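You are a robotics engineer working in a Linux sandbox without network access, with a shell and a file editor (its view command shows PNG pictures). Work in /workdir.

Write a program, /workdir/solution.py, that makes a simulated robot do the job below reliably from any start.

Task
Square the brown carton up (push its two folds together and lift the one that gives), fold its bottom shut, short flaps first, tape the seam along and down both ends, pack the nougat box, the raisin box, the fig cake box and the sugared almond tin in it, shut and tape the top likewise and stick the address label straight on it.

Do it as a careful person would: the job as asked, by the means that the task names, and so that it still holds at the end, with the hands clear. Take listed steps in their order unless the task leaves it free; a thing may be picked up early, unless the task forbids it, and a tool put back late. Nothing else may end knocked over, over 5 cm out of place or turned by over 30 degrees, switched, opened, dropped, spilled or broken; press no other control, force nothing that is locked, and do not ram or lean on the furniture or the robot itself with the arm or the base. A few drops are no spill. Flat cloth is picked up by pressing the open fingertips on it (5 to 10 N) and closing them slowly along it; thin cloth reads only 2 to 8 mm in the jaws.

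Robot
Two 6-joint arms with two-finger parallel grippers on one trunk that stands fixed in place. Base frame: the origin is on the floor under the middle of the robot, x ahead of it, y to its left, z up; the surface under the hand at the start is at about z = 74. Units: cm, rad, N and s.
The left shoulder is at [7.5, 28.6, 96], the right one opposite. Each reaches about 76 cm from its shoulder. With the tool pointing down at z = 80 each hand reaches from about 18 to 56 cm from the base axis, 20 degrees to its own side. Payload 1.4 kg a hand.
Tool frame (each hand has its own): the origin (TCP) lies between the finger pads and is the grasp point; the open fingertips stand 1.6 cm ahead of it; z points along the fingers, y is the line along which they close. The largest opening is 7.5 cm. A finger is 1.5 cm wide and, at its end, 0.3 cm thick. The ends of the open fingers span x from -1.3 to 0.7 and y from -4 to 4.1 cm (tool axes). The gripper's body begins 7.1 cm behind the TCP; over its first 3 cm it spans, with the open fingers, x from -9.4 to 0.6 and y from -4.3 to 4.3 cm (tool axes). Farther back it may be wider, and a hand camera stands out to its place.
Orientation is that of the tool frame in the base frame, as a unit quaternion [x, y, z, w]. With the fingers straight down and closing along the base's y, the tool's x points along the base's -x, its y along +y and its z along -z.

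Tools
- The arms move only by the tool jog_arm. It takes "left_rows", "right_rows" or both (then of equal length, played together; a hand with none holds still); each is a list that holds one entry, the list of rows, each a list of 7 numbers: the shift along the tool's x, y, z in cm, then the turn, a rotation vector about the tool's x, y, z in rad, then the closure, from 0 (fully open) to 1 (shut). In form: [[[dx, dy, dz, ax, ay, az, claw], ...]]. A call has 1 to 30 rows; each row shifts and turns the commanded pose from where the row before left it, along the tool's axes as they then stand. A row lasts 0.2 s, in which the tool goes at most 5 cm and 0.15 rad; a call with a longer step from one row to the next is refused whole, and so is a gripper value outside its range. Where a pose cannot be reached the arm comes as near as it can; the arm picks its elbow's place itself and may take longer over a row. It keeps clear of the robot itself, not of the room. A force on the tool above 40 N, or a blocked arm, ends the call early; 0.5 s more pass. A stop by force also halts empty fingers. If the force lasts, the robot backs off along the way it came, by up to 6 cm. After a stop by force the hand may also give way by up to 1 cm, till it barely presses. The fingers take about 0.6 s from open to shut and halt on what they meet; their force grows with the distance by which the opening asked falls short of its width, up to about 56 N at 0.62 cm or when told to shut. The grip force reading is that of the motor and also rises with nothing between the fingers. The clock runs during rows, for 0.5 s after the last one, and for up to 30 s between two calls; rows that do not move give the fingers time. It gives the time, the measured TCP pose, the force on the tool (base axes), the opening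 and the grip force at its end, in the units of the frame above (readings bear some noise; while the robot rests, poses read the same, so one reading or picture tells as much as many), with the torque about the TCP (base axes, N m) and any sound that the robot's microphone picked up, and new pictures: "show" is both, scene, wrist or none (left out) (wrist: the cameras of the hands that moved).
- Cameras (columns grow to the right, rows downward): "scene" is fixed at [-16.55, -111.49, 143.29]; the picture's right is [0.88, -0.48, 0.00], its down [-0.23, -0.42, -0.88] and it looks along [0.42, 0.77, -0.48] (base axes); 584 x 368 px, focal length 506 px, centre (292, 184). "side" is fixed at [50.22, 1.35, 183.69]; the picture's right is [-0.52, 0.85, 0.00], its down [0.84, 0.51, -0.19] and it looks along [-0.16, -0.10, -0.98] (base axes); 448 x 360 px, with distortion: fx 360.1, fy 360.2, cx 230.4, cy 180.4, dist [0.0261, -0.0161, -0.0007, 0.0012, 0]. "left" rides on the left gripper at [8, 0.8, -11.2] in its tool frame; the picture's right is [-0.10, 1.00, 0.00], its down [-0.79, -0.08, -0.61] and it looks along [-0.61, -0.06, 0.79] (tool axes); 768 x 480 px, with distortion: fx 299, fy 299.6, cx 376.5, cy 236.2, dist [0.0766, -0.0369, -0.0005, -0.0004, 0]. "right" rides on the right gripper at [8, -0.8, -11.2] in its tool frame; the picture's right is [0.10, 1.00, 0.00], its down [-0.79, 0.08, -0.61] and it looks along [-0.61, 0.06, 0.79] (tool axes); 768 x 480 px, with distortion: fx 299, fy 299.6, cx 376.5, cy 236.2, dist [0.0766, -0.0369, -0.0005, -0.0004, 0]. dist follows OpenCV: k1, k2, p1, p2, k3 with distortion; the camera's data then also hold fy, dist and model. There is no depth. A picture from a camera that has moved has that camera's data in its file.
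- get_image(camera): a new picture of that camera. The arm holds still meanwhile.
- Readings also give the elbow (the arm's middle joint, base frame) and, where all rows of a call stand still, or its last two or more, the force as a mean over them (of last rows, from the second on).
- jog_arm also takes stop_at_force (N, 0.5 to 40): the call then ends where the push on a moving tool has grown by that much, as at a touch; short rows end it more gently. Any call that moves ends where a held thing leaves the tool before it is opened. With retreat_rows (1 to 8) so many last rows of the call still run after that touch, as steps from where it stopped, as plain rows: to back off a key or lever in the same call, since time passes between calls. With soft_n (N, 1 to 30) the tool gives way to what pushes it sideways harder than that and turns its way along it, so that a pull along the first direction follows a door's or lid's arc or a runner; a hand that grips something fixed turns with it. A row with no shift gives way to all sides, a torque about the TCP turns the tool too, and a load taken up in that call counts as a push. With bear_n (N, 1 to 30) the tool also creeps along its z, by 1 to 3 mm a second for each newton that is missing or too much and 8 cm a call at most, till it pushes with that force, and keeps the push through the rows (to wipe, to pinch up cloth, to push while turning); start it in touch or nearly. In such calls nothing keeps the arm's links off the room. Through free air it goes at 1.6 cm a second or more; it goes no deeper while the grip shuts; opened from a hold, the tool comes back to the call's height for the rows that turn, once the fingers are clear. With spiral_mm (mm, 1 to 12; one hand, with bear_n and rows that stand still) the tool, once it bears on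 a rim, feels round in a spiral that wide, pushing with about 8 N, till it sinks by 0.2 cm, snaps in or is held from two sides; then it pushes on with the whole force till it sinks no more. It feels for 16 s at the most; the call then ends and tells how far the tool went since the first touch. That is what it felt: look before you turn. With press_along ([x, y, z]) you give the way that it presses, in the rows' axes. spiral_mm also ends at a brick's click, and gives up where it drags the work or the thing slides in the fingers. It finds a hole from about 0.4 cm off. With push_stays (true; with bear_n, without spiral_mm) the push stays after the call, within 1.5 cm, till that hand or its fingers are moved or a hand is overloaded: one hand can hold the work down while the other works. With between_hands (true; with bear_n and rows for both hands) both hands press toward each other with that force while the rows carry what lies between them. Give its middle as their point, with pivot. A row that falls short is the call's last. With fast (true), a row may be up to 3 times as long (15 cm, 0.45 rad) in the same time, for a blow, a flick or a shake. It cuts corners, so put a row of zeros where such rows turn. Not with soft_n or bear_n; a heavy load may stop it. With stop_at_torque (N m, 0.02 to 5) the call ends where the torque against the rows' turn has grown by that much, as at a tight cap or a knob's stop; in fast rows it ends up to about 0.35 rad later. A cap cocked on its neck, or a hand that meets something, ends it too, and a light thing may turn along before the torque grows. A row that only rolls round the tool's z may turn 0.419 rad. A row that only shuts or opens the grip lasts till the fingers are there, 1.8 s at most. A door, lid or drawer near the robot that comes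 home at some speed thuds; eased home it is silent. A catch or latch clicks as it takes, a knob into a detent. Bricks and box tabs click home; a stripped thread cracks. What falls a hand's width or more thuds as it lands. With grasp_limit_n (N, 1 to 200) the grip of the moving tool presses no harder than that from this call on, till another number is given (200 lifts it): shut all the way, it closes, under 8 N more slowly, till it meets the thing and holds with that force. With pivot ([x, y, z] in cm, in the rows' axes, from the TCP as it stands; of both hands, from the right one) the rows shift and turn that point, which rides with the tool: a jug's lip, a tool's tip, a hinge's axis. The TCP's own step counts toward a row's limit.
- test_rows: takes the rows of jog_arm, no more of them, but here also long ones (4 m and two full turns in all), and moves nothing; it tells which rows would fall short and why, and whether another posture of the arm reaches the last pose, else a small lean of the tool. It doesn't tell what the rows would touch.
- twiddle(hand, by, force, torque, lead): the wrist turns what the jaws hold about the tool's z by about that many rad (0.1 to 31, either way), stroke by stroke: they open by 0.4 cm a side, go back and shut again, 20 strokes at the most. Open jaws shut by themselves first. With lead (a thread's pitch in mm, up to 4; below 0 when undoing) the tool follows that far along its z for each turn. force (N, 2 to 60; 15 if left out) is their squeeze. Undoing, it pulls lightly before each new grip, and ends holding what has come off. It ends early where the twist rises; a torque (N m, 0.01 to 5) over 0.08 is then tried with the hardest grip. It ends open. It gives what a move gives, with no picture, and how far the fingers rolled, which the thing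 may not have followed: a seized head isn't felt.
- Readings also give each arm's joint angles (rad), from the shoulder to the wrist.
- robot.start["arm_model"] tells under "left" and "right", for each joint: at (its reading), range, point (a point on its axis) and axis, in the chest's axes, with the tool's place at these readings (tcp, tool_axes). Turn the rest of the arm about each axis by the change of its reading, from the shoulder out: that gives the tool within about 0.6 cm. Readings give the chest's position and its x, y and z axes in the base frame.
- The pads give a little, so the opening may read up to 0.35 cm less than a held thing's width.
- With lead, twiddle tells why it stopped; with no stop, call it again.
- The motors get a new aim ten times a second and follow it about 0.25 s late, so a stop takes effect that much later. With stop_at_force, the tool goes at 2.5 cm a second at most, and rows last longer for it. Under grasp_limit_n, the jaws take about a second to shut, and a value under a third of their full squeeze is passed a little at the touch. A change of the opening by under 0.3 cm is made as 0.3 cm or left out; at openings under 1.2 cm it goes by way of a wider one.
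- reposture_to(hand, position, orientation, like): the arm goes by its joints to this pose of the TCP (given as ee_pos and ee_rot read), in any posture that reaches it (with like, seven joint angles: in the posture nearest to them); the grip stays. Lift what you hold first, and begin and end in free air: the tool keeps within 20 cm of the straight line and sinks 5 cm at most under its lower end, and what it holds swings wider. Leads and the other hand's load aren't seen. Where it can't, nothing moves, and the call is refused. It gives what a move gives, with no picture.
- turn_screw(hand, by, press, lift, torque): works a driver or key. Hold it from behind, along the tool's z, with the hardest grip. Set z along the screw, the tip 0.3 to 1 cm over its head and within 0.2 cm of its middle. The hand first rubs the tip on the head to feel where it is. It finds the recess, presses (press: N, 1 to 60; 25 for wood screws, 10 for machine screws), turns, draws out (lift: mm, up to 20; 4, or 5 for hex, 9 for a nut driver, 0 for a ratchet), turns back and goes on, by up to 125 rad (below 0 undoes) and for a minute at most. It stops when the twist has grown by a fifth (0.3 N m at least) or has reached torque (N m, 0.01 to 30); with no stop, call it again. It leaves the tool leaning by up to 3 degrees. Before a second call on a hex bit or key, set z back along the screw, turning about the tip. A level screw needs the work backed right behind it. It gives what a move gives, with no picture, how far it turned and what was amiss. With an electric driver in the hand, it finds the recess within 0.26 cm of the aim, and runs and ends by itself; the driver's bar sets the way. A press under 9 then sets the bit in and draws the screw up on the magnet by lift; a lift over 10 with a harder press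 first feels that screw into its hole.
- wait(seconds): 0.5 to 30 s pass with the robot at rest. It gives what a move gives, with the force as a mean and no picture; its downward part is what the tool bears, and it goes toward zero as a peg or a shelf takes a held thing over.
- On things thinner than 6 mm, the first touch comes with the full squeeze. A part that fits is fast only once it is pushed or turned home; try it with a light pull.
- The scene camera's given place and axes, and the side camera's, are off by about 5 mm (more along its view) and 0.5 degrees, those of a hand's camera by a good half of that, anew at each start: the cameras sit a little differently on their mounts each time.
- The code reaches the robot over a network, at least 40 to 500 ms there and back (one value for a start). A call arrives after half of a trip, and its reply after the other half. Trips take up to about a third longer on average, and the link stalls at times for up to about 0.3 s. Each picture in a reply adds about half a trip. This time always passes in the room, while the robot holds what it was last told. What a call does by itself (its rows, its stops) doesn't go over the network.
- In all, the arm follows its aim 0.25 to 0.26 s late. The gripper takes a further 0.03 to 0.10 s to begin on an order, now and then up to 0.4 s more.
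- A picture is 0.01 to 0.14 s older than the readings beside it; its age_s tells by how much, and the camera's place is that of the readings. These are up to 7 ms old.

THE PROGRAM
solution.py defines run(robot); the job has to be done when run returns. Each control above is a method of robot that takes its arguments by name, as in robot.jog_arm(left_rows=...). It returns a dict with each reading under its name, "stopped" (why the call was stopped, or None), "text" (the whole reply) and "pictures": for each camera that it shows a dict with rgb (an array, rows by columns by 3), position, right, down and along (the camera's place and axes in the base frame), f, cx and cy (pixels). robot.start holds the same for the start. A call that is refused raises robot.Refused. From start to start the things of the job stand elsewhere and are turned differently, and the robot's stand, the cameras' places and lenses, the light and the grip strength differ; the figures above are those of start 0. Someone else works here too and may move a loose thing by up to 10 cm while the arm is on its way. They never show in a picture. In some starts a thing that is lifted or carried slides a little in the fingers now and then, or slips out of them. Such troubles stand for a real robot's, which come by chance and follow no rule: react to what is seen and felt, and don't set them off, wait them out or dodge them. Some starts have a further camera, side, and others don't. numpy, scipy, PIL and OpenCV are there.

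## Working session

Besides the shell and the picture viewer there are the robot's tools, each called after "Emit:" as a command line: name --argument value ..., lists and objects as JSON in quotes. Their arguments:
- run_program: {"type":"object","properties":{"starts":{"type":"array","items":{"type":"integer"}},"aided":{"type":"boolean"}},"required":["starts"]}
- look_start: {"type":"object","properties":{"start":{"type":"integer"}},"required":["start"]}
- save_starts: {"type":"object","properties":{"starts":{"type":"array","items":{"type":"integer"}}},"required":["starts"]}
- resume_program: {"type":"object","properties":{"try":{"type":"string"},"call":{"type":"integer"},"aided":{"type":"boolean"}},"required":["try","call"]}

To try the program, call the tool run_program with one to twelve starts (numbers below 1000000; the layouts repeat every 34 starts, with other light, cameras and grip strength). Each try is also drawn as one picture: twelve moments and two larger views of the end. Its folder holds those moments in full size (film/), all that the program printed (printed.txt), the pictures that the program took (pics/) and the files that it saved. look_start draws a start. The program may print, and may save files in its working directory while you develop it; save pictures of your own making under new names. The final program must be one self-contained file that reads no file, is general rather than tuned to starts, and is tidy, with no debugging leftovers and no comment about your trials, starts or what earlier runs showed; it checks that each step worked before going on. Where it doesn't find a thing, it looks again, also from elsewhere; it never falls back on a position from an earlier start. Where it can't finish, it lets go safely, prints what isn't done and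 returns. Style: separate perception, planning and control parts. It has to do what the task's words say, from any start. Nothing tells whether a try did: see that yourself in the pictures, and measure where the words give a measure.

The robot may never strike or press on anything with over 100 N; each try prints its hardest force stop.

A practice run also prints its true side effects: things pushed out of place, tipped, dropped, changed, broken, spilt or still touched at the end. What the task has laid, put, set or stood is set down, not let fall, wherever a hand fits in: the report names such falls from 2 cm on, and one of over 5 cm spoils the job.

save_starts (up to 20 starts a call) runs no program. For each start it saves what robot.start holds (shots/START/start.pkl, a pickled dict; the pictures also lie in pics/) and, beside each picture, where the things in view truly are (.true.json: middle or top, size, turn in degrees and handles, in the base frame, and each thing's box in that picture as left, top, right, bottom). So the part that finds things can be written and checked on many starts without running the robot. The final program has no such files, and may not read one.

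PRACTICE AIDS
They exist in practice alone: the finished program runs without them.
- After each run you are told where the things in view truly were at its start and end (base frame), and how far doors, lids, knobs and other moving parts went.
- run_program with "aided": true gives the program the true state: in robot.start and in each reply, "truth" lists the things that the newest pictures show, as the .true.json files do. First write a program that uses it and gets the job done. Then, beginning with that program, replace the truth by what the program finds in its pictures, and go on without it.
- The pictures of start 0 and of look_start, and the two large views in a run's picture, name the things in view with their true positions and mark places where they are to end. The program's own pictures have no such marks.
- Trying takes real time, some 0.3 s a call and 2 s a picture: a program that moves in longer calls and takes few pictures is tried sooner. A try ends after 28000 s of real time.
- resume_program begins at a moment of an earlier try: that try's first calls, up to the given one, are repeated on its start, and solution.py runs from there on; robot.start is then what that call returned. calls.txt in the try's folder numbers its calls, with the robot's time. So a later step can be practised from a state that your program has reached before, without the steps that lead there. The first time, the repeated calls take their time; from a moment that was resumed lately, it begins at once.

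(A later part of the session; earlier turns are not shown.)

```bash
cd /workdir && cat src/e_world.py dev/x_job.py tools/calls.py tools/vis.py; ls runs/103_start42 | head -50; tail -30 runs/103_start42/trace.txt
```

```text
# ======================================================================================================================
# Perception: where the things are, and how far the hands and cameras are from their readings
# ======================================================================================================================
class Belief:
    """Named groups of numbers with their means and their joint covariance."""

    def __init__(self):
        self.mean, self.cov, self.slots = np.zeros(0), np.zeros((0, 0)), {}

    def __getitem__(self, name):
        return self.mean[self.slots[name]]

    def set(self, name, mean, spread):
        """Forgets what was known of the group and begins anew."""
        if name not in self.slots or len(self.slots[name]) != len(mean):
            self.slots[name] = np.arange(len(mean)) + len(self.mean)
            self.mean, self.cov = np.pad(self.mean, (0, len(mean))), np.pad(self.cov, (0, len(mean)))
        at = self.slots[name]
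        self.mean[at], self.cov[at], self.cov[:, at] = mean, 0, 0
        self.loosen(name, spread)

    def loosen(self, name, spread):
        self.cov[self.slots[name], self.slots[name]] += np.square(spread)

    def spread(self, name):
        return np.sqrt(np.diag(self.cov)[self.slots[name]])

    def rows(self, name, slope=None):
        """The rows that give the group, or a linear function of it, from all the numbers."""
        rows = np.eye(len(self.mean))[self.slots[name]]
        return rows if slope is None else slope @ rows

    def revise(self, rows, before, change, after):
        """A function of the numbers (plus noise) had the covariance before; it has now shifted and has that after."""
        gain = np.linalg.solve(before, rows @ self.cov).T
        self.mean, self.cov = self.mean + gain @ change, self.cov + gain @ (after - before) @ gain.T


def hand_slope(hand, read):
    """Shift and turn of the tool for a unit of each flaw: six joints' zeros, the arm's foot shifted and tilted."""
    axes, origins, _ = joint_axes(hand, solve_arm(hand, read)[0])
    axes, origins = np.r_[axes, [X, Y]], np.r_[origins, origins[:1], origins[:1]]
    return np.r_[np.c_[np.cross(axes, read.p - origins).T, np.eye(3)], np.c_[axes.T, np.zeros((3, 3))]]


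class World:
    """The things on the table, each a shape with some unknown numbers (x, y and yaw first), and the robot's flaws."""
    WOBBLE = vec(0.2, 0.2, 0.2, 0.007, 0.007, 0.007)
    SLIDE = vec(0.5, 0.08, 0.5, 0.012, 0.06, 0.012)

    def __init__(self):
        self.belief, self.shapes, self.held, self.casts = Belief(), {}, {}, {}
        self.floor = TABLE + FEEDER_HEIGHT + 1
        for name in ('scene', 'side'):
            self.belief.set(name, np.zeros(6), [0.6] * 3 + [0.009] * 3)
        for hand, side in zip(HANDS, (1, -1)):
            self.belief.set(hand + ' camera', np.zeros(6), [0.25] * 3 + [0.005] * 3)
            self.belief.set(hand, np.zeros(11), (0.015, 0.015, 0.015, 0.05, 0.04, 0.05, 0.012, 0.012, 1.3, 1.3, 1.3))
            for x, y, tilt in ((35, 25, 0), (45, 0, 30)):
                rows = self.belief.rows(hand, hand_slope(hand, Pose((x, y * side, 85), down(-20 * side, tilt)))[:3])
                before, noise = rows @ self.belief.cov @ rows.T, 0.7 ** 2 * np.eye(3)
                self.belief.revise(rows, before, np.zeros(3), before @ np.linalg.solve(before + noise, noise))

    def tool(self, hand, read):
        """Where the tool is when it reads so."""
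        return read.nudged(hand_slope(hand, read) @ self.belief[hand])

    def reading(self, hand, pose):
        """What the tool reads when it is there."""
        read = pose
        for _ in range(2):
            read = pose.nudged(-hand_slope(hand, read) @ self.belief[hand])
        return read

    def camera(self, view):
        """The camera's pose, the rows that give its shift and turn from the flaws, and its spread beyond that."""
        if view.name not in HANDS:
            return view.pose.nudged(self.belief[view.name]), self.belief.rows(view.name), self.WOBBLE / 8
        hand, tool = view.name, self.tool(view.name, view.tool)
        pose = tool @ (view.tool.inv() @ view.pose).nudged(self.belief[hand + ' camera'])
        carry = np.eye(6)
        carry[:3, 3:] = np.cross(np.eye(3), pose.p - tool.p).T
        rows = self.belief.rows(hand, carry @ hand_slope(hand, view.tool))
        return pose, rows + self.belief.rows(hand + ' camera', np.kron(np.eye(2), tool.R)), self.WOBBLE

    def put(self, name, shape, numbers, spread):
        self.shapes[name] = shape
        self.held.pop(name, None)
        self.belief.set(name, numbers, spread)

    def expect(self, name, place=None, spread=0.6, shape=None, rest=None):
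        """The thing has come to about that place, or may have shifted; it may have another shape and further numbers."""
        place = place or self.place(name)
        rest = self.rest(name) if rest is None else rest
        turn = 1.0 if name == TIN else 3 * spread
        self.put(name, shape or self.shapes[name], (*place.p[:2], place.yaw, *rest), (spread, spread, turn, *np.full(len(rest), 3.0)))

    def bent(self, flaps, spread=10.0):
        """The standing carton's flaps (number: angle) have been bent."""
        for flap, angle in flaps.items():
            at = self.belief.slots['carton'][4 + flap]
            self.belief.mean[at], self.belief.cov[at, at] = angle, self.belief.cov[at, at] + spread ** 2

    def take(self, name, hand, grip):
        """The thing rides on a tool, whose pose from it is the grip; its numbers are now how it has slid, in tool axes."""
        self.held[name] = hand, grip
        self.belief.set(name, np.zeros(6), self.SLIDE / 2)

    def remove(self, name):
        self.shapes.pop(name, None)
        self.held.pop(name, None)

    def place(self, name, numbers=None):
        """The thing's pose on the table or, if it is held, from the tool."""
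        numbers = self.belief[name] if numbers is None else numbers
        return Pose().nudged(numbers) @ self.held[name][1].inv() if name in self.held else on_table(*numbers[:3])

    def rest(self, name, numbers=None):
        """The thing's numbers beyond its place: for the carton its shear and, if it stands, its flaps' angles."""
        return (self.belief[name] if numbers is None else numbers)[6 if name in self.held else 3:]

    def blocks_of(self, name, numbers=None):
        return self.shapes[name](self.place(name, numbers), *self.rest(name, numbers))

    def blocks(self, *save):
        """The blocks of all that stands on the table, save the named things."""
        return [block for name in self.shapes if name not in (*save, *self.held, 'table') for block in self.blocks_of(name)]

    def balance(self, view):
        """Takes the camera's colour cast from what the view shows of the table."""
        cast = self.casts.get(view.name, np.zeros(3))
        points = np.stack(np.meshgrid(np.arange(30, 70, 1.5), np.arange(-60, 42, 1.5), TABLE), -1).reshape(-1, 3)
        uv = view.project(points, self.camera(view)[0])
        tints = pick(view.tint, uv[view.inside(uv) & ~view.hidden(uv, 999)]) - TABLE_TINT
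        for width in (0.2, 0.08):
            bare = (abs((tints - cast)[:, :2].sum(1)) < width) & (tints[:, 2] > -0.5)
            if bare.sum() > 150:
                cast = np.median(tints[bare], 0)
        view.cast = self.casts[view.name] = cast

    def fit(self, views, names):
        """Fits the named things and the cameras to the views; gives the fit, which learn() takes over."""
        poses, camera_rows, wobbles = zip(*map(self.camera, views))
        cuts = np.cumsum([len(self.belief[name]) for name in names] + [6] * len(views))
        rows = np.vstack([self.belief.rows(name) for name in names] + list(camera_rows))
        mean = np.concatenate([self.belief[name] for name in names] + [np.zeros(6 * len(views))])
        cov = rows @ self.belief.cov @ rows.T + np.diag(np.concatenate([np.full(cuts[len(names) - 1], 0.002), *wobbles]) ** 2)
        rest = [Block(b.pose, 2 * b.half, None, b.form) for b in self.blocks(*names)]
        mounts = {v.name: (i, poses[i].inv() @ self.tool(v.name, v.tool)) for i, v in enumerate(views) if v.name in HANDS}
        built = {}

        def scene(numbers):
            groups = np.split(numbers, cuts[:-1])
            cameras, blocks = [p.nudged(v) for p, v in zip(poses, groups[len(names):])], []
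            for name, group in zip(names, groups):
                key = (name, *group)
                if key not in built:
                    built[key] = self.blocks_of(name, group)
                if name in self.held:
                    i, mount = mounts[self.held[name][0]]
                    blocks += [block.moved(cameras[i] @ mount) for block in built[key]]
                else:
                    blocks += built[key]
            return blocks + rest, cameras

        fit = Fit(views, scene, mean, cov)
        fit.owners = np.array([name for name in names for _ in self.blocks_of(name)])
        fit.numbers = dict(zip(names, np.split(fit.mean, cuts)))
        fit.revision = rows, cov, fit.mean - mean, fit.cov
        return fit

    def learn(self, fit):
        self.belief.revise(*fit.revision)

    def spare(self, points):
        """How far the points lie within the table's near and left edges."""
        return ((self.place('table').inv() @ points)[..., :2] * (1, -1)).min(-1)

    def places(self, name):
        """The places, a centimetre apart, where the thing may be."""
        grid = np.stack(np.meshgrid(np.arange(14.0, 92), np.arange(-85.0, 70), TABLE + 1), -1).reshape(-1, 3)
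        if name == 'table':
            return grid[(grid[:, 0] < 45) & (grid[:, 1] > 20), :2]
        if 'table' in self.shapes:
            grid = grid[self.spare(grid) > 0]
        for block in self.blocks(name):
            grid = grid[block.distance(grid) > 1]
        return grid[:, :2]

    def update(self, views, name, guesses=()):
        """Fits a thing as expected, or as in one of the guesses (arguments of expect), and farther off if it does not
        show well so; what the hands that look hold is fitted with it. Gives the fit if the thing shows."""
        held = [thing for thing, (hand, _) in self.held.items() if hand in [view.name for view in views]]
        for thing in held:
            self.belief.loosen(thing, self.SLIDE)
        before, tries = (self.belief, self.shapes[name]), []
        shifts = [reach * vec(*cos_sin(way), 0) for reach, count in ((0, 1), (4.5, 5), (9, 9)) for way in np.arange(count) * 360 / count]
        for shift in (None, *shifts):
            for guess in guesses or [None]:
                self.belief, self.shapes[name] = copy.deepcopy(before[0]), before[1]
                if guess:
                    self.expect(name, *guess)
                if shift is not None:
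                    self.belief.mean[self.belief.slots[name][:3]] += shift
                    self.belief.loosen(name, np.r_[2, 2, 7 * (name != TIN), np.full(len(self.rest(name)), 6)])
                fit = self.fit(views, [name, *held])
                amount, share = fit.support(name)
                tries.append((amount * share * (1 if shift is not None else 1.15), share, fit, self.belief, self.shapes[name]))
            _, share, fit, self.belief, self.shapes[name] = max(tries, key=lambda tried: tried[0])
            if share > (0.6 if shift is None else 0.5):
                break
        if not fit.shows(name):
            self.belief, self.shapes[name] = before
            return None
        self.learn(fit)
        return fit

    def colour(self, views, paint, points):
        """The share of the points, over the views that show them, that have the colour; None if too few show."""
        shares = []
        for view in views:
            pose = self.camera(view)[0]
            uv = view.project(points, pose)
            distance = norm(points - pose.p)
            clear = np.min([block.entry(pose.p, points) for block in self.blocks()], 0) > 1 - 0.6 / distance
            shares += list(pick(view.paint(paint), uv)[view.inside(uv) & ~view.hidden(uv, distance) & clear])
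        return float(np.mean(shares)) if len(shares) > len(points) / 5 else None

    def find(self, views, name):
        """Looks for a thing all over the table; True if it is there."""
        shape, likeness, yaws, twins = LOOKS[name]
        spread = (1.5, 1.5, 1.0 if len(yaws) == 1 else 6.0)
        tries = []
        for numbers in search(views, [self.camera(view)[0] for view in views], likeness(on_table(0, 0)), self.places(name), yaws):
            for twin in twins:
                self.put(name, shape, numbers + (0, 0, twin), spread)
                tries.append((self.fit(views, [name]), numbers + (0, 0, twin)))
        tries = [(fit, numbers) for fit, numbers in tries if fit.shows(name)]
        self.shapes.pop(name, None)
        if tries:
            fit, numbers = max(tries, key=lambda tried: tried[0].score * tried[0].support(name)[1])
            self.put(name, shape, numbers, spread)
            self.learn(fit)
        return bool(tries)


def flat_likeness(middle):
    return [Block(middle @ Pose(Z * 0.5), (24.4, 37.2, 1), 'brown')]


def tin_likeness(foot):
    size = GOODS[TIN][0]
    return [Block(foot @ Pose(Z * size[2] / 2), size, 'gold', DRUM)]


# For each thing: its shape, the likeness that is searched for, the yaws to try, and turns that leave the likeness alike.
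LOOKS = {
    'carton': (lying_carton, flat_likeness, range(-90, 90, 6), (0, 180)),
    'table': (table_blocks, table_blocks, [0], [0]),
    'gun': (gun_blocks, gun_blocks, range(-180, 180, 10), [0]),
    'poster': (poster_blocks, poster_blocks, range(-24, 25, 6), [0]),
    'feeder': (feeder_blocks, feeder_blocks, range(-60, 61, 12), [0]),
    **{name: (partial(goods_blocks, name), partial(goods_blocks, name), range(-90, 90, 12), [0]) for name in GOODS},
    TIN: (partial(goods_blocks, TIN), tin_likeness, [0], [0]),
}
STOP = 12
PATIENCE = 1
TROUBLES = [0]
_back_off = Skill.back_off
def _dback(self):
    TROUBLES[0] += 1
    say('RETRY after', str(sys.exc_info()[1]))
    if TROUBLES[0] > PATIENCE: raise SystemError('out of patience')
    return _back_off(self)
Skill.back_off = _dback
def run(robot):
    job = Job(robot); _truths(robot.start)
    since = restore(job)
    try:
        for i, (words, action) in enumerate(job.steps()):
            if since and i < int(since): continue
            if i == STOP: break
            mark(job, str(i)); say('>>', words)
            action()
        else:
            print('Done.')
    except Exception as e:
        say('END', i, words, repr(e)[:200], ' '.join('%s:%d' % (f.name, f.lineno) for f in traceback.extract_tb(e.__traceback__)[-5:]), loud=True)
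    mark(job, 'end' if i != STOP else str(i))
# calls.py run a b [hand]: the log between two calls
exec(open('/workdir/tools/vis.py').read())
d=rundir(*sys.argv[1].split('_')); L=log_of(d); hs=[h for h in HANDS if len(sys.argv)<5 or h[0] in sys.argv[4]]
np.set_printoptions(precision=1)
for r in L:
    if int(sys.argv[2])<=r['call']<=int(sys.argv[3]) and r['name']!='get_image':
        o=[]
        for h in hs:
            if h+'_rows' in r['args'] or len(hs)==1:
                t=tool_of(r,h); t=t.nudged(hand_slope(h,t)@r['flaws'][h])
                o.append('%s tip%s e%s F%s g%.1f'%(h[0],t@TIP-Z*74,r['err'][h],np.round(r[h+'_contact_force']).astype(int),r[h+'_finger_gap']))
        print(r['call'],' '.join(w for w in r['where'].split()[:2]),' '.join(o).replace('[ ','[').replace('  ',' ').replace('. ',' '),r.get('heard') or '')
import sys,json,glob,pickle,time,os
os.environ.setdefault('OPENBLAS_NUM_THREADS','1')
for _f in sorted(glob.glob('/workdir/src/[a-z]_*.py')): exec(compile(open(_f).read(),_f,'exec'))
np.set_printoptions(precision=2,suppress=True,linewidth=200)
def rundir(n,s='*'): return glob.glob('/workdir/runs/%03d_start%s'%(int(n),s))[0]
def tool_of(r,h): return Pose(r[h+'_ee_pos'],Rotation.from_quat(r[h+'_ee_rot']).as_matrix())
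def load(path,reply):
    p=json.load(open(path+'.json')); p['rgb']=cv2.imread(path+'.png')[:,:,::-1].copy()
    v=View(path.split('_')[-1],p); v.rgb=p['rgb']; v.tool=tool_of(reply,v.name) if v.name in HANDS else None
    v.arms=[b for h in HANDS for b in arm_blocks(h,tool_of(reply,h),reply[h+'_finger_gap'])]
    return v
def things(s):
    T={}
    for f in [f for k in range(s%34,1000,34) for f in glob.glob('/workdir/shots/%d/pics/*.true.json'%k)]:
        j=json.load(open(f))
        for t in (j if isinstance(j,list) else j['things']): T[t['name']]=t
    return T
def draw(view,e,found=None,scale=1,hid=True):
    im=cv2.resize(view.rgb[:,:,::-1],None,fx=scale,fy=scale,interpolation=cv2.INTER_CUBIC)
    if hid:
        g=np.stack(np.meshgrid(np.arange(im.shape[1]),np.arange(im.shape[0])),-1)/scale
        m=view.hidden(g,np.median(e.distance) if len(e.distance) else 200); im[m,0]=np.minimum(im[m,0].astype(int)+70,255)
    for i,(u,a,o) in enumerate(zip(e.uv,e.along,e.outer)):
        f=1 if found is None else found[i]
        col=((0,255,0) if o else (255,255,0)) if f>0.35 else ((0,0,255) if o else (255,0,255))
        cv2.line(im,*[tuple((((u+k*a+0.5)*scale-0.5)*16).round().astype(int).tolist()) for k in (-.3,.3)],col,1,cv2.LINE_AA,4)
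    return im
def sheet(ims,cols,s=1,path='/workdir/view/a.png'):
    w,h=int(ims[0].shape[1]*s),int(ims[0].shape[0]*s)
    ims=[cv2.resize(i,(w,h),interpolation=cv2.INTER_AREA) for i in ims]
    while len(ims)%cols: ims.append(ims[0]*0)
    cv2.imwrite(path,np.vstack([np.hstack(ims[i:i+cols]) for i in range(0,len(ims),cols)]))
def text(im,s): cv2.putText(im,s,(4,20),0,.7,(0,255,255),2); return im
def log_of(d):
    L=pickle.load(open(d+'/log.pkl','rb')); last={}
    for r in L:
        for k,v in last.items(): r.setdefault(k,v)
        last={k:v for k,v in r.items() if k.startswith(HANDS)}
    return L
def start_views(s):
    r=pickle.load(open('/workdir/shots/%d/start.pkl'%s,'rb')); V={}
    for n,p in r['pictures'].items():
        v=V[n]=View(n,p); v.tool=tool_of(r,n) if n in HANDS else None; v.rgb=p['rgb']; v.arms=[b for h in HANDS for b in arm_blocks(h,tool_of(r,h),r[h+'_finger_gap'])]
    return r,V
def true_flat(T):
    t=T['brown carton back wall']; return on_table(*t['centre'][:2],heading(-np.array(t['axis'])))@Pose((0,4,0))
def true_blocks(T):
    b=lying_carton(true_flat(T)@Pose(Y*3.5))
    if 'address label' in T: t=T['address label']; b+=feeder_blocks(on_table(*t['centre'][:2],t['yaw']+90))
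    for n in GOODS:
        if n in T: b+=goods_blocks(n,on_table(*T[n]['centre'][:2],T[n]['yaw']))
    return b
def truth_of(r):
    return {t['name'].replace('brown carton ', '').replace('brown carton', 'front wall'):t for t in r.get('truth') or []}
def true_state(T):
    """middle pose (z toward top), shear, top flaps, bottom flaps; None if too few parts"""
    th=next((T[k]['now'] for k in ('left wall','right wall') if k in T),None)
    if th is None: return None
    cs=cos_sin; d=vec(-cs(th)[0],cs(th)[1],0); n=vec(cs(th)[1],cs(th)[0],0)
    mid={'front':(vec(0,-7.5,0),-Y),'back':(vec(0,-7.5,0)+15*d,Y),'left':(vec(11,-7.5,0)+7.5*d,n),'right':(vec(-11,-7.5,0)+7.5*d,-n)}
    a,b=[],[]
    for w,(c,out) in mid.items():
        if w+' wall' in T: a.append(c); b.append(T[w+' wall']['centre'])
        for end,sg in (('bottom',-1),('top',1)):
            t=T.get('%s %s flap'%(w,end))
            if t:
                co,si=cs(t['now']); a.append(c+Z*sg*((4.8 if w in('front','back') else 4.4)+3.75*co)-out*3.75*si); b.append(t['centre'])
    if len(a)<4: return None
    a,b=np.array(a),np.array(b,float); R=Rotation.align_vectors(b-b.mean(0),a-a.mean(0))[0].as_matrix(); K=Pose(b.mean(0)-R@a.mean(0),R)
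    fl=lambda end:np.array([T.get('%s %s flap'%(w,end),{}).get('now',np.nan) for w in ('left','back','right','front')])
    return K@Pose((-7.5*cs(th)[0],-7.5+7.5*cs(th)[1],0)),90-th,fl('top'),fl('bottom')
def upright(st):
    """x,y,yaw,shear,upper flaps; height; lower flaps"""
    M,sh,top,bot=st
    if M.R[2,2]>0.97: return np.r_[M.p[:2],M.yaw,sh,top],M.p[2]-74,bot
    if M.R[2,2]<-0.97: return np.r_[M.p[:2],M.yaw,-sh,bot[[0,3,2,1]]],M.p[2]-74,top[[0,3,2,1]]

def oracle(s,goods=True):
    """a world with the true layout"""
    S=pickle.load(open('/workdir/tools/surv_s.pkl','rb'))[s%34]; T=things(s); W=World()
    if s%34==8: S['table'][1]=55
    S['gun']=np.array(S['gun'])-(0,0,3.5)
    for n in ('table','gun','poster'): W.put(n,LOOKS[n][0],S[n],[.3]*3)
    F=true_flat(T)@Pose(Y*3.5); W.put('carton',lying_carton,(*F.p[:2],F.yaw),[.3]*3)
    t=T['address label']; W.put('feeder',feeder_blocks,(*t['centre'][:2],wrap(t['yaw']+90)),[.3]*3)
    for n in GOODS if goods else ():
        if n in T: W.put(n,LOOKS[n][0],(*T[n]['centre'][:2],T[n]['yaw']),[.3]*3)
    return W

exec(open('/workdir/dev/dbg.py').read().split('#FLAT')[1])
def world_of(d,name):
    s=pickle.load(open(d+'/states.pkl','rb'))[name]; W=World(); vars(W).update(_unflat(s['parts'][0])); return W
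def view_of(d,call,W):
    L=log_of(d); f=glob.glob(d+'/c%03d_*.png'%call)[0][:-4]; r=L[[x['call'] for x in L].index(call)]
    v=load(f,r); v.arms=[b for h in HANDS for b in arm_blocks(h,W.tool(h,tool_of(r,h)),r[h+'_finger_gap'])]
    if v.name in HANDS:
        k=v.tool@W.tool(v.name,v.tool).inv(); v.arms=[Block(k@b.pose,2*b.half,None,b.form) for b in v.arms]
    W.balance(v); return v
c161_left.json
c161_left.png
c162_scene.json
c162_scene.png
c163_side.json
c163_side.png
c176_left.json
c176_left.png
c177_scene.json
c177_scene.png
c178_side.json
c178_side.png
c190_left.json
c190_left.png
c191_right.json
c191_right.png
c192_scene.json
c192_scene.png
c193_side.json
c193_side.png
c209_left.json
c209_left.png
c210_right.json
c210_right.png
c211_scene.json
c211_scene.png
c212_side.json
c212_side.png
c215_right.json
c215_right.png
c216_scene.json
c216_scene.png
c217_side.json
c217_side.png
c242_right.json
c242_right.png
c243_scene.json
c243_scene.png
c244_side.json
c244_side.png
c247_right.json
c247_right.png
c248_scene.json
c248_scene.png
c249_side.json
c249_side.png
c267_right.json
c267_right.png
c268_scene.json
c268_scene.png
#163 see carton lss [41.4 -3.2 62.9 1.1 0.9 -0.2 -1 2.3] -> [41.3 -3.3 62.9 0.8 0.4 -0.3 -0.4 1.2] 95 0.86 TRUE [41.4 -3.2 86.4] yaw 63 sh 1 up[1 -0 -0 -0] low[nan 1 -0 nan] 0s
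#174 == mark 5 sim 348 real 297
#174 >> crease the other short bottom flap
#178 see carton lss [41.3 -3.3 62.9 0.8 0.4 -0.3 28 1.2] -> [41.7 -2.7 62.9 0.2 0.8 -0.6 24.2 1.7] 80 0.79 TRUE [41.6 -2.5 86.4] yaw 64 sh -1 up[1 -0 25 -0] low[0 1 nan nan] 0s
#187 == mark 6 sim 374 real 326
#187 >> fold the short bottom flaps
#193 see carton lrss [41.7 -2.7 62.9 0.2 28 -0.6 24.2 1.7] -> [41.6 -2.5 64.7 -2.3 25.8 -0.2 24.5 1.4] 135 0.81 TRUE [41.7 -2.4 86.4] yaw 65 sh -3 up[26 -0 25 -0] low[0 nan -0 nan] 0s
#212 see carton lrss [41.6 -2.5 64.7 -2.3 74 -0.2 74 1.4] -> [41 -1.6 67.1 -1.4 76.6 -1.6 70 1.2] 134 0.78 TRUE [41.1 -1.5 86.4] yaw 68 sh -0 up[76 -1 70 -0] low[0 nan -0 nan] 0s
#212 == mark 7 sim 411 real 376
#212 >> bend one long bottom flap in
#217 see carton rss [41 -1.6 67.1 -1.4 76.6 -1.6 70 1.2] -> [41 -1.6 67.4 -0.5 76.5 -2.4 69.4 0.8] 114 0.79 TRUE [41.1 -1.5 86.4] yaw 68 sh -0 up[76 -1 70 -0] low[nan 2 -0 0] 0s
#240 !! right row 1 (row 1: the arm can't take that pose from this posture; short by 0.0 cm and 0.052 rad) leave_long:2245 tuck:2262 insist:1996
#244 see carton rss [41.5 -3.4 63.9 -0.5 88 39 88 0.8] -> [40.9 -3.6 66.1 -2.5 85.8 36.1 83.3 0.1] 97 0.82 TRUE [41 -3.3 86.4] yaw 67 sh -3 up[88 36 82 -1] low[0 nan -0 nan] 0s
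#244 == mark 8 sim 470 real 464
#244 >> bend the other long bottom flap in
#249 see carton rss [40.9 -3.6 66.1 -2.5 85.8 36.1 83.3 0.1] -> [40.8 -3.6 66.4 -2.7 85.3 37.7 82.7 -0.9] 114 0.76 TRUE [40.9 -3.3 86.4] yaw 67 sh -3 up[88 36 82 -1] low[nan 1 -0 0] 0s
#269 see carton rss [46.2 -11.1 0.4 -2.7 88 37.7 88 39 ] -> [46.6 -11.2 1.2 -2.9 89.2 31.4 86.4 37.2] 126 0.88 TRUE [46.9 -11 86.4] yaw 2 sh -2 up[87 28 88 37] low[nan 0 -0 1] 0s
#269 == mark 9 sim 515 real 524
#269 >> fold the long bottom flaps
#275 see carton lrss [46.6 -11.2 1.2 -2.9 89.2 31.4 86.4 37.2] -> [46.6 -11.2 1.3 -3 88.4 31.1 86.3 36.8] 111 0.81 TRUE [47 -11 86.4] yaw 2 sh -2 up[87 28 88 37] low[nan 0 nan 1] 0s
#293 see carton lrss [46.6 -11.2 1.3 -3 88.4 52 86.3 52 ] -> [47.2 -12.4 1.4 -3 88.5 49.5 87.4 51.6] 113 0.85 TRUE [47.5 -12.2 86.4] yaw 1 sh -2 up[88 48 88 51] low[nan -0 -0 2] 0s
#293 == mark 10 sim 554 real 564
#293 >> tape the bottom
#298 see gun rss [49.1 -42.3 9.7] -> [49.2 -42.3 9.9] 86 0.77 TRUE [46.1 -43.6 76.9] y10.0 t0 0s
#314 see carton lrss [47.2 -12.4 1.4 -3 88.5 49.5 87.4 51.6] -> [47.3 -12.3 1.8 -3.1 87.2 46.4 87.2 50.2] 120 0.77 TRUE [47.5 -12.1 86.4] yaw 2 sh -2 up[88 45 88 51] low[nan nan -0 nan] gun [0.2 0 -0.1 0.5 -0.8 0.2] 55 0.63 0s
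#336 !! left row 3 (row 3: the arm would meet the other arm; short by 0.8 cm and 0.017 rad) lay_seam:2402 tape:2384 insist:1996
#336 TROUBLE a hand fell short of its goal lay_seam:2402 tape:2384 insist:1996 TRUE [36.7 -13.3 86.6] yaw 3 sh -2 up[89 72 89 80] low[nan 0 -0 nan]
#336 RETRY after None
#336 END 10 tape the bottom SystemError('out of patience') run:2669 insist:2000 _dback:2658
#336 == mark end sim 634 real 667
```

```bash
cd /workdir && python3 tools/calls.py 103 293 345 lr; grep -n "def tape2" -A75 dev/steps.py | cut -c1-200
```

```text
294 rest:1923 approach:2039 l tip[28.3 29.8 27.3] e[-0.3 0.2 -0.3] F[1 -1 0] g5.2 
295 approach:2044 take:2285 r tip[39.5 -46.4  6.1] e[0.7 -0  1.4] F[0 0 1] g7.5 
299 approach:2049 take:2285 r tip[39.4 -46.5  6 ] e[0.8 0 1.6] F[-1 1 0] g7.5 
300 approach:2049 take:2285 r tip[40 -46.5  6.9] e[0.3 -0  0.6] F[-1 -1 -1] g7.5 
301 approach:2049 take:2285 r tip[40.3 -46.5  7.4] e[-0 -0  0.2] F[-1 0 -1] g7.5 
302 take:2286 tape:2375 r tip[42.2 -46.4  4 ] e[-0.3 0.2 -0.4] F[0 0 0] g7.5 
303 take:2286 tape:2375 r tip[41.9 -46.3  3.6] e[-0 0 0.] F[0 -1 0] g7.5 
304 take:2287 tape:2375 r tip[42 -46.1  0.7] e[0.3 -0.1 0.3] F[0 -1 0] g7.5 
305 take:2287 tape:2375 r tip[41.9 -46.1  0.7] e[0.3 -0.1 0.4] F[-1 0 1] g7.5 
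306 take:2287 tape:2375 r tip[42.1 -46.1  0.9] e[0.1 -0.1 0.2] F[0 0 1] g7.5 
307 take:2288 tape:2375 r tip[42.2 -46.1  0.9] e[0.1 -0.1 0.2] F[-3 0 0] g2.2 
308 take:2292 tape:2375 r tip[42.2 -46.2  8.6] e[0 -0  0.5] F[0 1 -6] g2.2 
309 approach:2044 tape:2378 r tip[53.1 -10.7 34.7] e[0.6 0.3 1.6] F[1 -1 -4] g2.2 
310 approach:2044 tape:2378 l tip[40.1 -12.4 24 ] e[0.1 -0.1 0.8] F[0 -1 -1] g6.0 
315 approach:2049 tape:2378 l tip[40.3 -12.5 24.2] e[-0 -0  0.6] F[-1 2 -1] g6.0 r tip[53.3 -10.5 34.8] e[0.5 0.3 1.4] F[0 -1 -3] g2.2 
316 approach:2049 tape:2378 l tip[40.4 -12.7 25 ] e[-0.1 0.2 -0.3] F[0 3 -1] g6.0 r tip[53.8 -10.2 35.6] e[-0 -0  0.6] F[-2 1 -4] g2.2 
317 approach:2049 tape:2378 l tip[40.2 -12.5 23.9] e[0 -0.1 0.8] F[0 -2 1] g6.0 r tip[53.9 -10.2 36.3] e[-0.1 -0 -0.1] F[-2 1 -5] g2.2 
318 tape:2380 insist:1996 l tip[40.3 -12.6 21.7] e[-0  0 -0.4] F[2 -2 2] g6.0 
319 tape:2380 insist:1996 l tip[40.1 -12.3 19 ] e[0.2 -0.2 0.7] F[0 2 4] g6.0 
320 tape:2380 insist:1996 l tip[39.9 -12.1 19.5] e[0.3 -0.5 0.2] F[-1 3 4] g6.0 
321 tape:2380 insist:1996 l tip[39.9 -12.1 17.8] e[0.4 -0.4 0.2] F[0 0 10] g6.0 
322 tape:2380 insist:1996 l tip[40.1 -12.4 17.8] e[0.2 -0.1 0.2] F[-1 2 9] g6.0 
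323 roll:2366 lay_far_leg:2392 r tip[55.3 -10.1 34.9] e[0 -0 -0.1] F[-3 0 -6] g2.2 
324 roll:2367 lay_far_leg:2392 r tip[57.7 -10.1 28.7] e[0.4 0 0.4] F[-2 0 -5] g2.2 
325 roll:2367 lay_far_leg:2392 r tip[58.1 -10.2 29 ] e[-0.1 0.1 0 ] F[0 0 -4] g2.2 
326 roll:2367 lay_far_leg:2393 r tip[57.9 -10.1 29.2] e[-0.1 0  0 ] F[-1 0 -4] g2.2 
327 roll:2367 lay_far_leg:2394 r tip[56.3 -9.9 29.2] e[1.4 -0.4 0.2] F[-1 1 -5] g2.2 
328 roll:2366 lay_far_leg:2395 r tip[56 -10.1 30.8] e[1.3 -0.3 1.1] F[7 0 -2] g2.2 
329 roll:2367 lay_far_leg:2395 r tip[53.2 -10.1 32.9] e[1.4 -0.4 1.5] F[-1 0 -5] g2.2 
330 roll:2366 lay_far_leg:2396 r tip[52.8 -10.3 34.5] e[0.6 -0.2 0.5] F[2 0 -3] g2.2 
331 roll:2367 lay_far_leg:2396 r tip[52.2 -10.4 35.1] e[-0.6 -0.1 0.1] F[3 0 -3] g2.2 
332 roll:2367 lay_far_leg:2396 r tip[51.8 -10.6 35.4] e[-0.3 0.1 -0.2] F[2 -1 -3] g2.2 
333 roll:2367 lay_seam:2401 r tip[51 -10.8 33.8] e[-1.3 1  0.7] F[5 0 -3] g2.2 
334 roll:2367 lay_seam:2401 r tip[46.7 -11  32.8] e[-0.6 2  2.1] F[6 -1 -2] g2.2 
335 roll:2367 lay_seam:2401 r tip[43.3 -9.9 33.7] e[-0.5 1.1 1.6] F[6 0 -5] g2.2 
336 lay_seam:2402 tape:2384 l tip[40.4 -12.7 19 ] e[0 0 0.] F[-2 2 3] g6.0 
305:def tape2(rig, hinge, stage, s0):
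306-    top, end, r = hinge + 0.2, 11.35, 1.25
307-    S = across(*B.p[:2], -90)
308-    def go(*w, s='', tries=2):
309-        rig.arms['right'].point = G.inv().p
310-        if len(w) > 1: rig.move(right=[roller(S, *a, G=G) for a in w[:-1]], speed=4)
311-        rig.track(right=roller(S, *w[-1], G=G), speed=4, tries=tries, within=0.4, show='scene'); gn(rig, S, G, s)
312-        rig.arms['right'].point = TIP
313-    G = grip(30)
314-    if stage < s0:
315-        travel(rig, 'right', roller(S, end + 3, top + 3, 36).pose, [Block(S.shifted(Z * top / 2), (16, 23, top))], load=gun_load(G)); rig.move(right=(), show='scene')
316-        G = fit_grip(rig)
317-        go((end + 3, top + 1, 30), (end + 3, top - 5.7, 21), s='behind'); mark(rig, 'behind', stage=s0)
318-    G = fit_grip(rig)
319-    if stage < s0 + 1:
320-        go((end + r + 0.9, top - 5.7, 19), s='close')
321-        go((end + r, top - 5.7, 19, -3.5, 0), s='wall', tries=1); rig.look('right')
322-        go((end + r, top - 3, 22, -3.5, 0), (end + r, top, 30, -3, 0), s='up', tries=1)
323-        go((end + r * 0.8, top + r * 0.8, 34, -2, 0), (end - 0.3, top + r + 0.2, 33, 0, 0), s='edge')
324-        go((end - 1.5, top + r, 33, 0, -4), s='top', tries=1)
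325-        go((5, top + r, 30, 0, -6), s='roll', tries=1)
326-        go((0.5, top + r, 26, 0, -6), s='roll', tries=1)
327-        rig.move(left=[weigh(S, hinge, 1), weigh(S, hinge, 3, 0, -9), weigh(S @ Pose((-12, 0, 0)), hinge, 4, 0, -10)], speed=8, show='scene'); kn(rig, 'left off', [])
328-        mark(rig, 'half', stage=s0 + 1)
329-    if stage < s0 + 2:
330-        go((-6, top + r, 40, 0, -6), s='roll', tries=1)
331-        go((-end + 0.5, top + r, 44, 0, -6), s='roll', tries=1)
332-        go((-end - r * 0.7, top + r * 0.7, 45, 0, -2), (-end - r - 0.3, top, 46, 0, -1), (-end - r - 0.2, top - 1.7, 46, 0, -1), s='edge', tries=3)
333-        go((-end - r, top - 1.8, 46, 2, -1), (-end - r + 2.5, top - 2.4, 51, 3, -1), s='push', tries=1)
334-        S = S @ Pose((0, 7, 0))
335-        go((-end - r, top - 2.4, 55, 3, -1), s='pushed', tries=1)
336-        if not DRY: S = across(*B.p[:2], -85)
337-        travel(rig, 'left', side_hold(S, hinge, 3).pose, [Block(S.shifted(Z * top / 2), (16, 23, top))], 1); rig.settle('left')
338-        rig.move(left=side_hold(S, hinge, 0.2, 12), speed=4, rest=1, show='scene'); kn(rig, 'side hold', ['left']); mark(rig, 'side', stage=s0 + 2)
339-    G = fit_grip(rig)
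340-    go((-end - r, top - 2.4, 55, 4, -1), s='wall', tries=1)
341-    for k in (2, 3):
342-        go((-end - r + 0.3 * k, top - 1.8 * k, 55, 4, -1), s='down', tries=1)
343-    for phi in (43, 36):
344-        go((-end - r + 0.8, top - 5.4, phi, 3, 0), s='tilt', tries=1)
345-    go((-end - 5, top - 5.4, 35), (-end - 5, top + 2, 35), s='off', tries=1)
346-    rig.move(left=[side_hold(S, hinge, 1), side_hold(S, hinge, 3).pose.ahead(-12)], show='both')
347-def put_gun(rig, blocks):
348-    P = GUN0 @ grip(30)
349-    travel(rig, 'right', P.shifted(Z * 6), blocks, load=gun_load(grip(30)) * vec(1, 1, 1, 0.8)); rig.settle('right')
350-    rig.move(right=P.shifted(Z * 0.5), speed=5, rest=1, show='scene'); rig.arms['right'].weight = 0
351-    rig.move(right=P, speed=3, rest=1); rig.move(right=0, rest=3)
352-    rig.move(right=P.shifted(Z * 8), show='both'); print(TRUTH['red tape gun'])
353-
354-def topple(rig, S, E, force=6.0, p0=68, p1=20, lean=42, d=3.0, zg=12.5):
355-    """S: stand frame, x along the carton; E: where the pinch ends."""
356-    def hands(H, a, out=0, f=0, back=0):
357-        R = rot(Y, -(p0 + (p1 - p0) * a / 90))
358-        w = {}
359-        for h, sg in zip(HANDS, (1, -1)):
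360-            own = vec(-0.25, 3.75 * sg, 1.5)
361-            w[h] = Push((H @ at_point(Y * sg * (7.85 + out), R @ rot(X, -lean * sg) @ down(0), own)).ahead(-back), -H.R[:, 1] * sg * f, own)
362-        return w
363-    H = S @ Pose((d - 11.35, 0, zg))
364-    hull = Block(S.shifted(Z * 8.7), (23, 16, 17.4))
365-    for h in HANDS: travel(rig, h, hands(H, 0, 0.8, 0, 5)[h].pose, [hull, GUN_BLOCK], 0)
366-    rig.settle(*HANDS)
367-    rig.move(**hands(H, 0, 1.0), rest=1, speed=6); rig.settle(*HANDS)
368-    rig.move(**hands(H, 0), speed=4)
369-    rig.move(**hands(H, 0, 0, force), speed=3, rest=1, show='both'); kn(rig, 'held')
370-    top = math.hypot(22.7 - d, zg) + 2.0
371-    def at(t, z, x=5.5):
372-        P = H.toward(E @ Pose(X * x), t); P.p[2] = TABLE + z
373-        return P
374-    both(rig, [hands(at(t, zg + (top - zg) * t), 90 * t, 0, force) for t in np.linspace(0.1, 1, 10)], speed=6, rest=6, show='scene'); kn(rig, 'hung')
375-    P = at(1, 22.7 - d, 0)
376-    both(rig, [hands(Q, 90, 0, force) for Q in (at(1, 24.4 - d), at(1, 23.7 - d, 2.5), P)], speed=3, rest=1, show='scene'); kn(rig, 'down')
377-    rig.move(**hands(P, 90, 0.6, 0), speed=3)
378-    both(rig, [hands(P, 90, 1.2, 0, 2), hands(P, 90, 1, 0, 6)], speed=8, show='scene'); kn(rig, 'free', [])
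379-GOODS = {'nougat box': (13, 5.2, 2.4), 'fig cake box': (8, 5, 3), 'raisin box': (8.5, 5, 3.6), 'sugared almond tin': (5.2, 5.2, 5.8)}
380-SLOTS = {'nougat box': (-3.5, -4.0, -15, 1.5, -12), 'fig cake box': (-4.7, 1.7, -4, 2.5, -14), 'raisin box': (4.7, 1.7, -5, 2.6, -14), 'sugared almond tin': (6.2, -3.9, -14, 0, -24)}
```

```bash
cd /workdir && cat dev/dbg.py | head -120; ls runs/103_start42 | tail -32 | tr '\n' ' '
```

```text
# ---- development only
import json, pickle, time, base64, zlib, re, sys, traceback
np.set_printoptions(precision=1, suppress=True, linewidth=200)
NOW = [0]
LOG, TRUTH, STATES, CALLS, T0 = [], {}, {}, [0], time.time()
TRACE = open('trace.txt', 'w')
def tidy(s): return re.sub(r'(?<=\d)\.(?=[ \]])', '', re.sub(r'\[ +', '[', re.sub(' +', ' ', s)))
def say(*a, loud=False):
    s = tidy('#%d ' % CALLS[0] + ' '.join('%.2f' % v if isinstance(v, float) else str(v) for v in a))
    TRACE.write(s + '\n'); TRACE.flush()
    if loud: print(s)
def _truths(reply):
    for t in reply.get('truth') or []:
        TRUTH[t['name'].replace('brown carton ', '').replace('brown carton', 'front wall')] = dict(t, call=CALLS[0])
def _where():
    f, o = sys._getframe(2), []
    while f and len(o) < 3:
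        if not isinstance(f.f_locals.get('self'), Rig) and f.f_code.co_name[0] not in '<_': o.append('%s:%d' % (f.f_code.co_name, f.f_lineno))
        f = f.f_back
    return ' '.join(o)
_call = Rig.call
def _dcall(self, name, **args):
    r = _call(self, name, **args); CALLS[0] += 1; _truths(r); NOW[0] = r.get('time', NOW[0])
    LOG.append(dict({k: v for k, v in r.items() if k not in ('pictures', 'text')}, call=CALLS[0], name=name, args=args, where=_where(), real=time.time() - T0,
                    err={h: a.error for h, a in self.arms.items()}, flaws={h: self.world.belief[h].copy() for h in HANDS}))
    for k, v in r.items():
        if 'out of reach' in k: say('!!', k[:5], str(v)[:110], _where(), loud=True)
    if r.get('stopped'): say('!!', r['stopped'][:110], _where(), loud=True)
    if r.get('heard'): say('heard', r['heard'])
    for c, p in (r.get('pictures') or {}).items():
        cv2.imwrite('c%03d_%s.png' % (CALLS[0], c), p['rgb'][:, :, ::-1])
        json.dump({k: np.asarray(v).tolist() for k, v in p.items() if k != 'rgb'}, open('c%03d_%s.json' % (CALLS[0], c), 'w'))
    return r
Rig.call = _dcall
_jog = Rig.jog
def _djog(self, *a):
    try: _jog(self, *a)
    finally: LOG[-1]['err'] = {h: a.error for h, a in self.arms.items()}
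Rig.jog = _djog
_init = Rig.__init__
def _dinit(self, robot, world):
    if robot.start['time'] < 0.5: return _init(self, robot, world)
    self.robot, self.world, self.heard, self.arms = robot, world, '', {hand: Arm(hand) for hand in HANDS}
Rig.__init__ = _dinit
def true_state():
    """middle pose (z toward the top), shear, top flaps, bottom flaps of the newest truth; None if too few parts"""
    T = {k: v for k, v in TRUTH.items() if v['call'] >= CALLS[0] - 3}
    th = next((T[k]['now'] for k in ('left wall', 'right wall') if k in T), None)
    if th is None: return None
    cs = cos_sin; d = vec(-cs(th)[0], cs(th)[1], 0); n = vec(cs(th)[1], cs(th)[0], 0); a, b = [], []
    for w, (c, out) in {'front': (vec(0, -7.5, 0), -Y), 'back': (vec(0, -7.5, 0) + 15 * d, Y), 'left': (vec(11, -7.5, 0) + 7.5 * d, n), 'right': (vec(-11, -7.5, 0) + 7.5 * d, -n)}.items():
        if w + ' wall' in T: a.append(c); b.append(T[w + ' wall']['centre'])
        for end, sg in (('bottom', -1), ('top', 1)):
            t = T.get('%s %s flap' % (w, end))
            if t: co, si = cs(t['now']); a.append(c + Z * sg * ((4.8 if w in ('front', 'back') else 4.4) + 3.75 * co) - out * 3.75 * si); b.append(t['centre'])
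    if len(a) < 4: return None
    a, b = np.array(a), np.array(b, float); R = Rotation.align_vectors(b - b.mean(0), a - a.mean(0))[0].as_matrix(); K = Pose(b.mean(0) - R @ a.mean(0), R)
    fl = lambda end: np.array([T.get('%s %s flap' % (w, end), {}).get('now', np.nan) for w in ('left', 'back', 'right', 'front')])
    return K @ Pose((-7.5 * cs(th)[0], -7.5 + 7.5 * cs(th)[1], 0)), 90 - th, fl('top'), fl('bottom')
def true_text(name='carton'):
    if name != 'carton':
        t = TRUTH.get({'gun': 'red tape gun', 'feeder': 'address label', 'label': 'address label'}.get(name, name))
        return '' if not t or t['call'] < CALLS[0] - 14 else 'TRUE %s y%s t%s' % (np.array(t['centre']), t.get('yaw'), t.get('tilt'))
    st = true_state()
    if not st: return ''
    M, sh, top, bot = st; up = M.R[2, 2]
    if abs(up) > 0.9: return 'TRUE %s yaw %.0f sh %.0f up%s low%s' % (M.p, M.yaw, sh * np.sign(up), *[f.round() for f in ((top, bot) if up > 0 else (bot[[0, 3, 2, 1]], top[[0, 3, 2, 1]]))])
    return 'TRUE %s z-axis %.0f/%.0f sh %.0f T%s B%s' % (M.p, heading(M.R[:, 2]), math.degrees(math.asin(up)), sh, top.round(), bot.round())
#FLAT
def _flat(v):
    if isinstance(v, partial): return ('PARTIAL', _flat(v.func), _flat(list(v.args)), _flat(v.keywords))
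    if callable(v) and hasattr(v, '__qualname__'): return ('NAME', v.__qualname__)
    if type(v).__name__ in globals() and hasattr(v, '__dict__'): return ('OBJ', type(v).__name__, _flat({k: x for k, x in vars(v).items() if k not in ('robot', 'rig', 'world', 'eyes', 'last', 'skills')}))
    if isinstance(v, dict): return {k: _flat(x) for k, x in v.items()}
    if isinstance(v, list): return [_flat(x) for x in v]
    if v is BOX or v is DRUM: return ('NAME', 'BOX' if v is BOX else 'DRUM')
    if isinstance(v, tuple): return ('TUPLE', [_flat(x) for x in v])
    return v
def _unflat(v):
    if isinstance(v, tuple) and v and isinstance(v[0], str):
        if v[0] == 'PARTIAL': return partial(_unflat(v[1]), *_unflat(v[2]), **_unflat(v[3]))
        if v[0] == 'NAME': return eval(v[1], globals())
        if v[0] == 'TUPLE': return tuple(_unflat(v[1]))
        if v[0] == 'OBJ': o = object.__new__(globals()[v[1]]); vars(o).update(_unflat(v[2])); return o
    if isinstance(v, dict): return {k: _unflat(x) for k, x in v.items()}
    if isinstance(v, list): return [_unflat(x) for x in v]
    return v
#FLAT
def _parts(job): return (job.world, job.rig, *job.skills)
def mark(job, name):
    STATES[name] = dict(call=CALLS[0], name=name, parts=[_flat(o)[2] for o in _parts(job)], truth=dict(TRUTH),
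                        key=(NOW[0], job.rig.arms['left'].at.p, job.rig.arms['right'].at.p))
    pickle.dump(STATES, open('states.pkl', 'wb')); pickle.dump(LOG, open('log.pkl', 'wb'))
    say('== mark', name, 'sim %.0f real %.0f' % (next((r['time'] for r in LOG[::-1] if 'time' in r), 0), time.time() - T0))
def restore(job):
    st = job.rig.robot.start
    if st['time'] < 0.5: return None
    s = min(pickle.loads(zlib.decompress(base64.b64decode(RESUME))), key=lambda s: abs(s['key'][0] - st['time']) + norm(np.array(s['key'][1]) - st['left_ee_pos']) + norm(np.array(s['key'][2]) - st['right_ee_pos']))
    for o, part in zip(_parts(job), s['parts']): vars(o).update(_unflat(part))
    for skill in job.skills: skill.schedule = job.skills[0].schedule
    job.rig.take(job.rig.robot.start); CALLS[0] = s['call']; NOW[0] = st['time']; TRUTH.update(s['truth'])
    return s['name']
_find, _update = World.find, World.update
def _dfind(self, views, name, *a, **k):
    t = time.time(); ok = _find(self, views, name, *a, **k)
    say('find', name, self.belief[name] if ok else 'NONE', true_text(name), '%.0fs' % (time.time() - t)); return ok
def _dupdate(self, views, name, guesses=()):
    t = time.time(); before = self.belief[name].copy()
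    pickle.dump(_flat([self, name, list(guesses), [(v.name, getattr(v, 'tool', None), v.arms, v.cast, v.call) for v in views]]), open('fit%03d.pkl' % CALLS[0], 'wb'))
    fit = _update(self, views, name, guesses)
    say('see', name, ''.join(v.name[0] for v in views), before, '->', *((self.belief[name], '%.0f %.2f' % fit.support(name)) if fit else ('NONE',)), true_text(name),
        *['%s %s %.0f %.2f' % (n, self.belief[n] * (1, 1, 1, 57, 57, 57), *fit.support(n)) for n in self.held if fit and n in fit.numbers], '%.0fs' % (time.time() - t))
    return fit
World.find, World.update = _dfind, _dupdate
_view = Rig.view
def _dview(self, *a):
    v = _view(self, *a); v.call = CALLS[0]; return v
Rig.view = _dview
c297_scene.png c298_side.json c298_side.png c311_left.json c311_left.png c312_right.json c312_right.png c313_scene.json c313_scene.png c314_side.json c314_side.png calls.txt film film.png fit163.pkl fit178.pkl fit193.pkl fit212.pkl fit217.pkl fit244.pkl fit249.pkl fit269.pkl fit275.pkl fit293.pkl fit298.pkl fit314.pkl log.pkl pics printed.txt solution.py states.pkl trace.txt 
```

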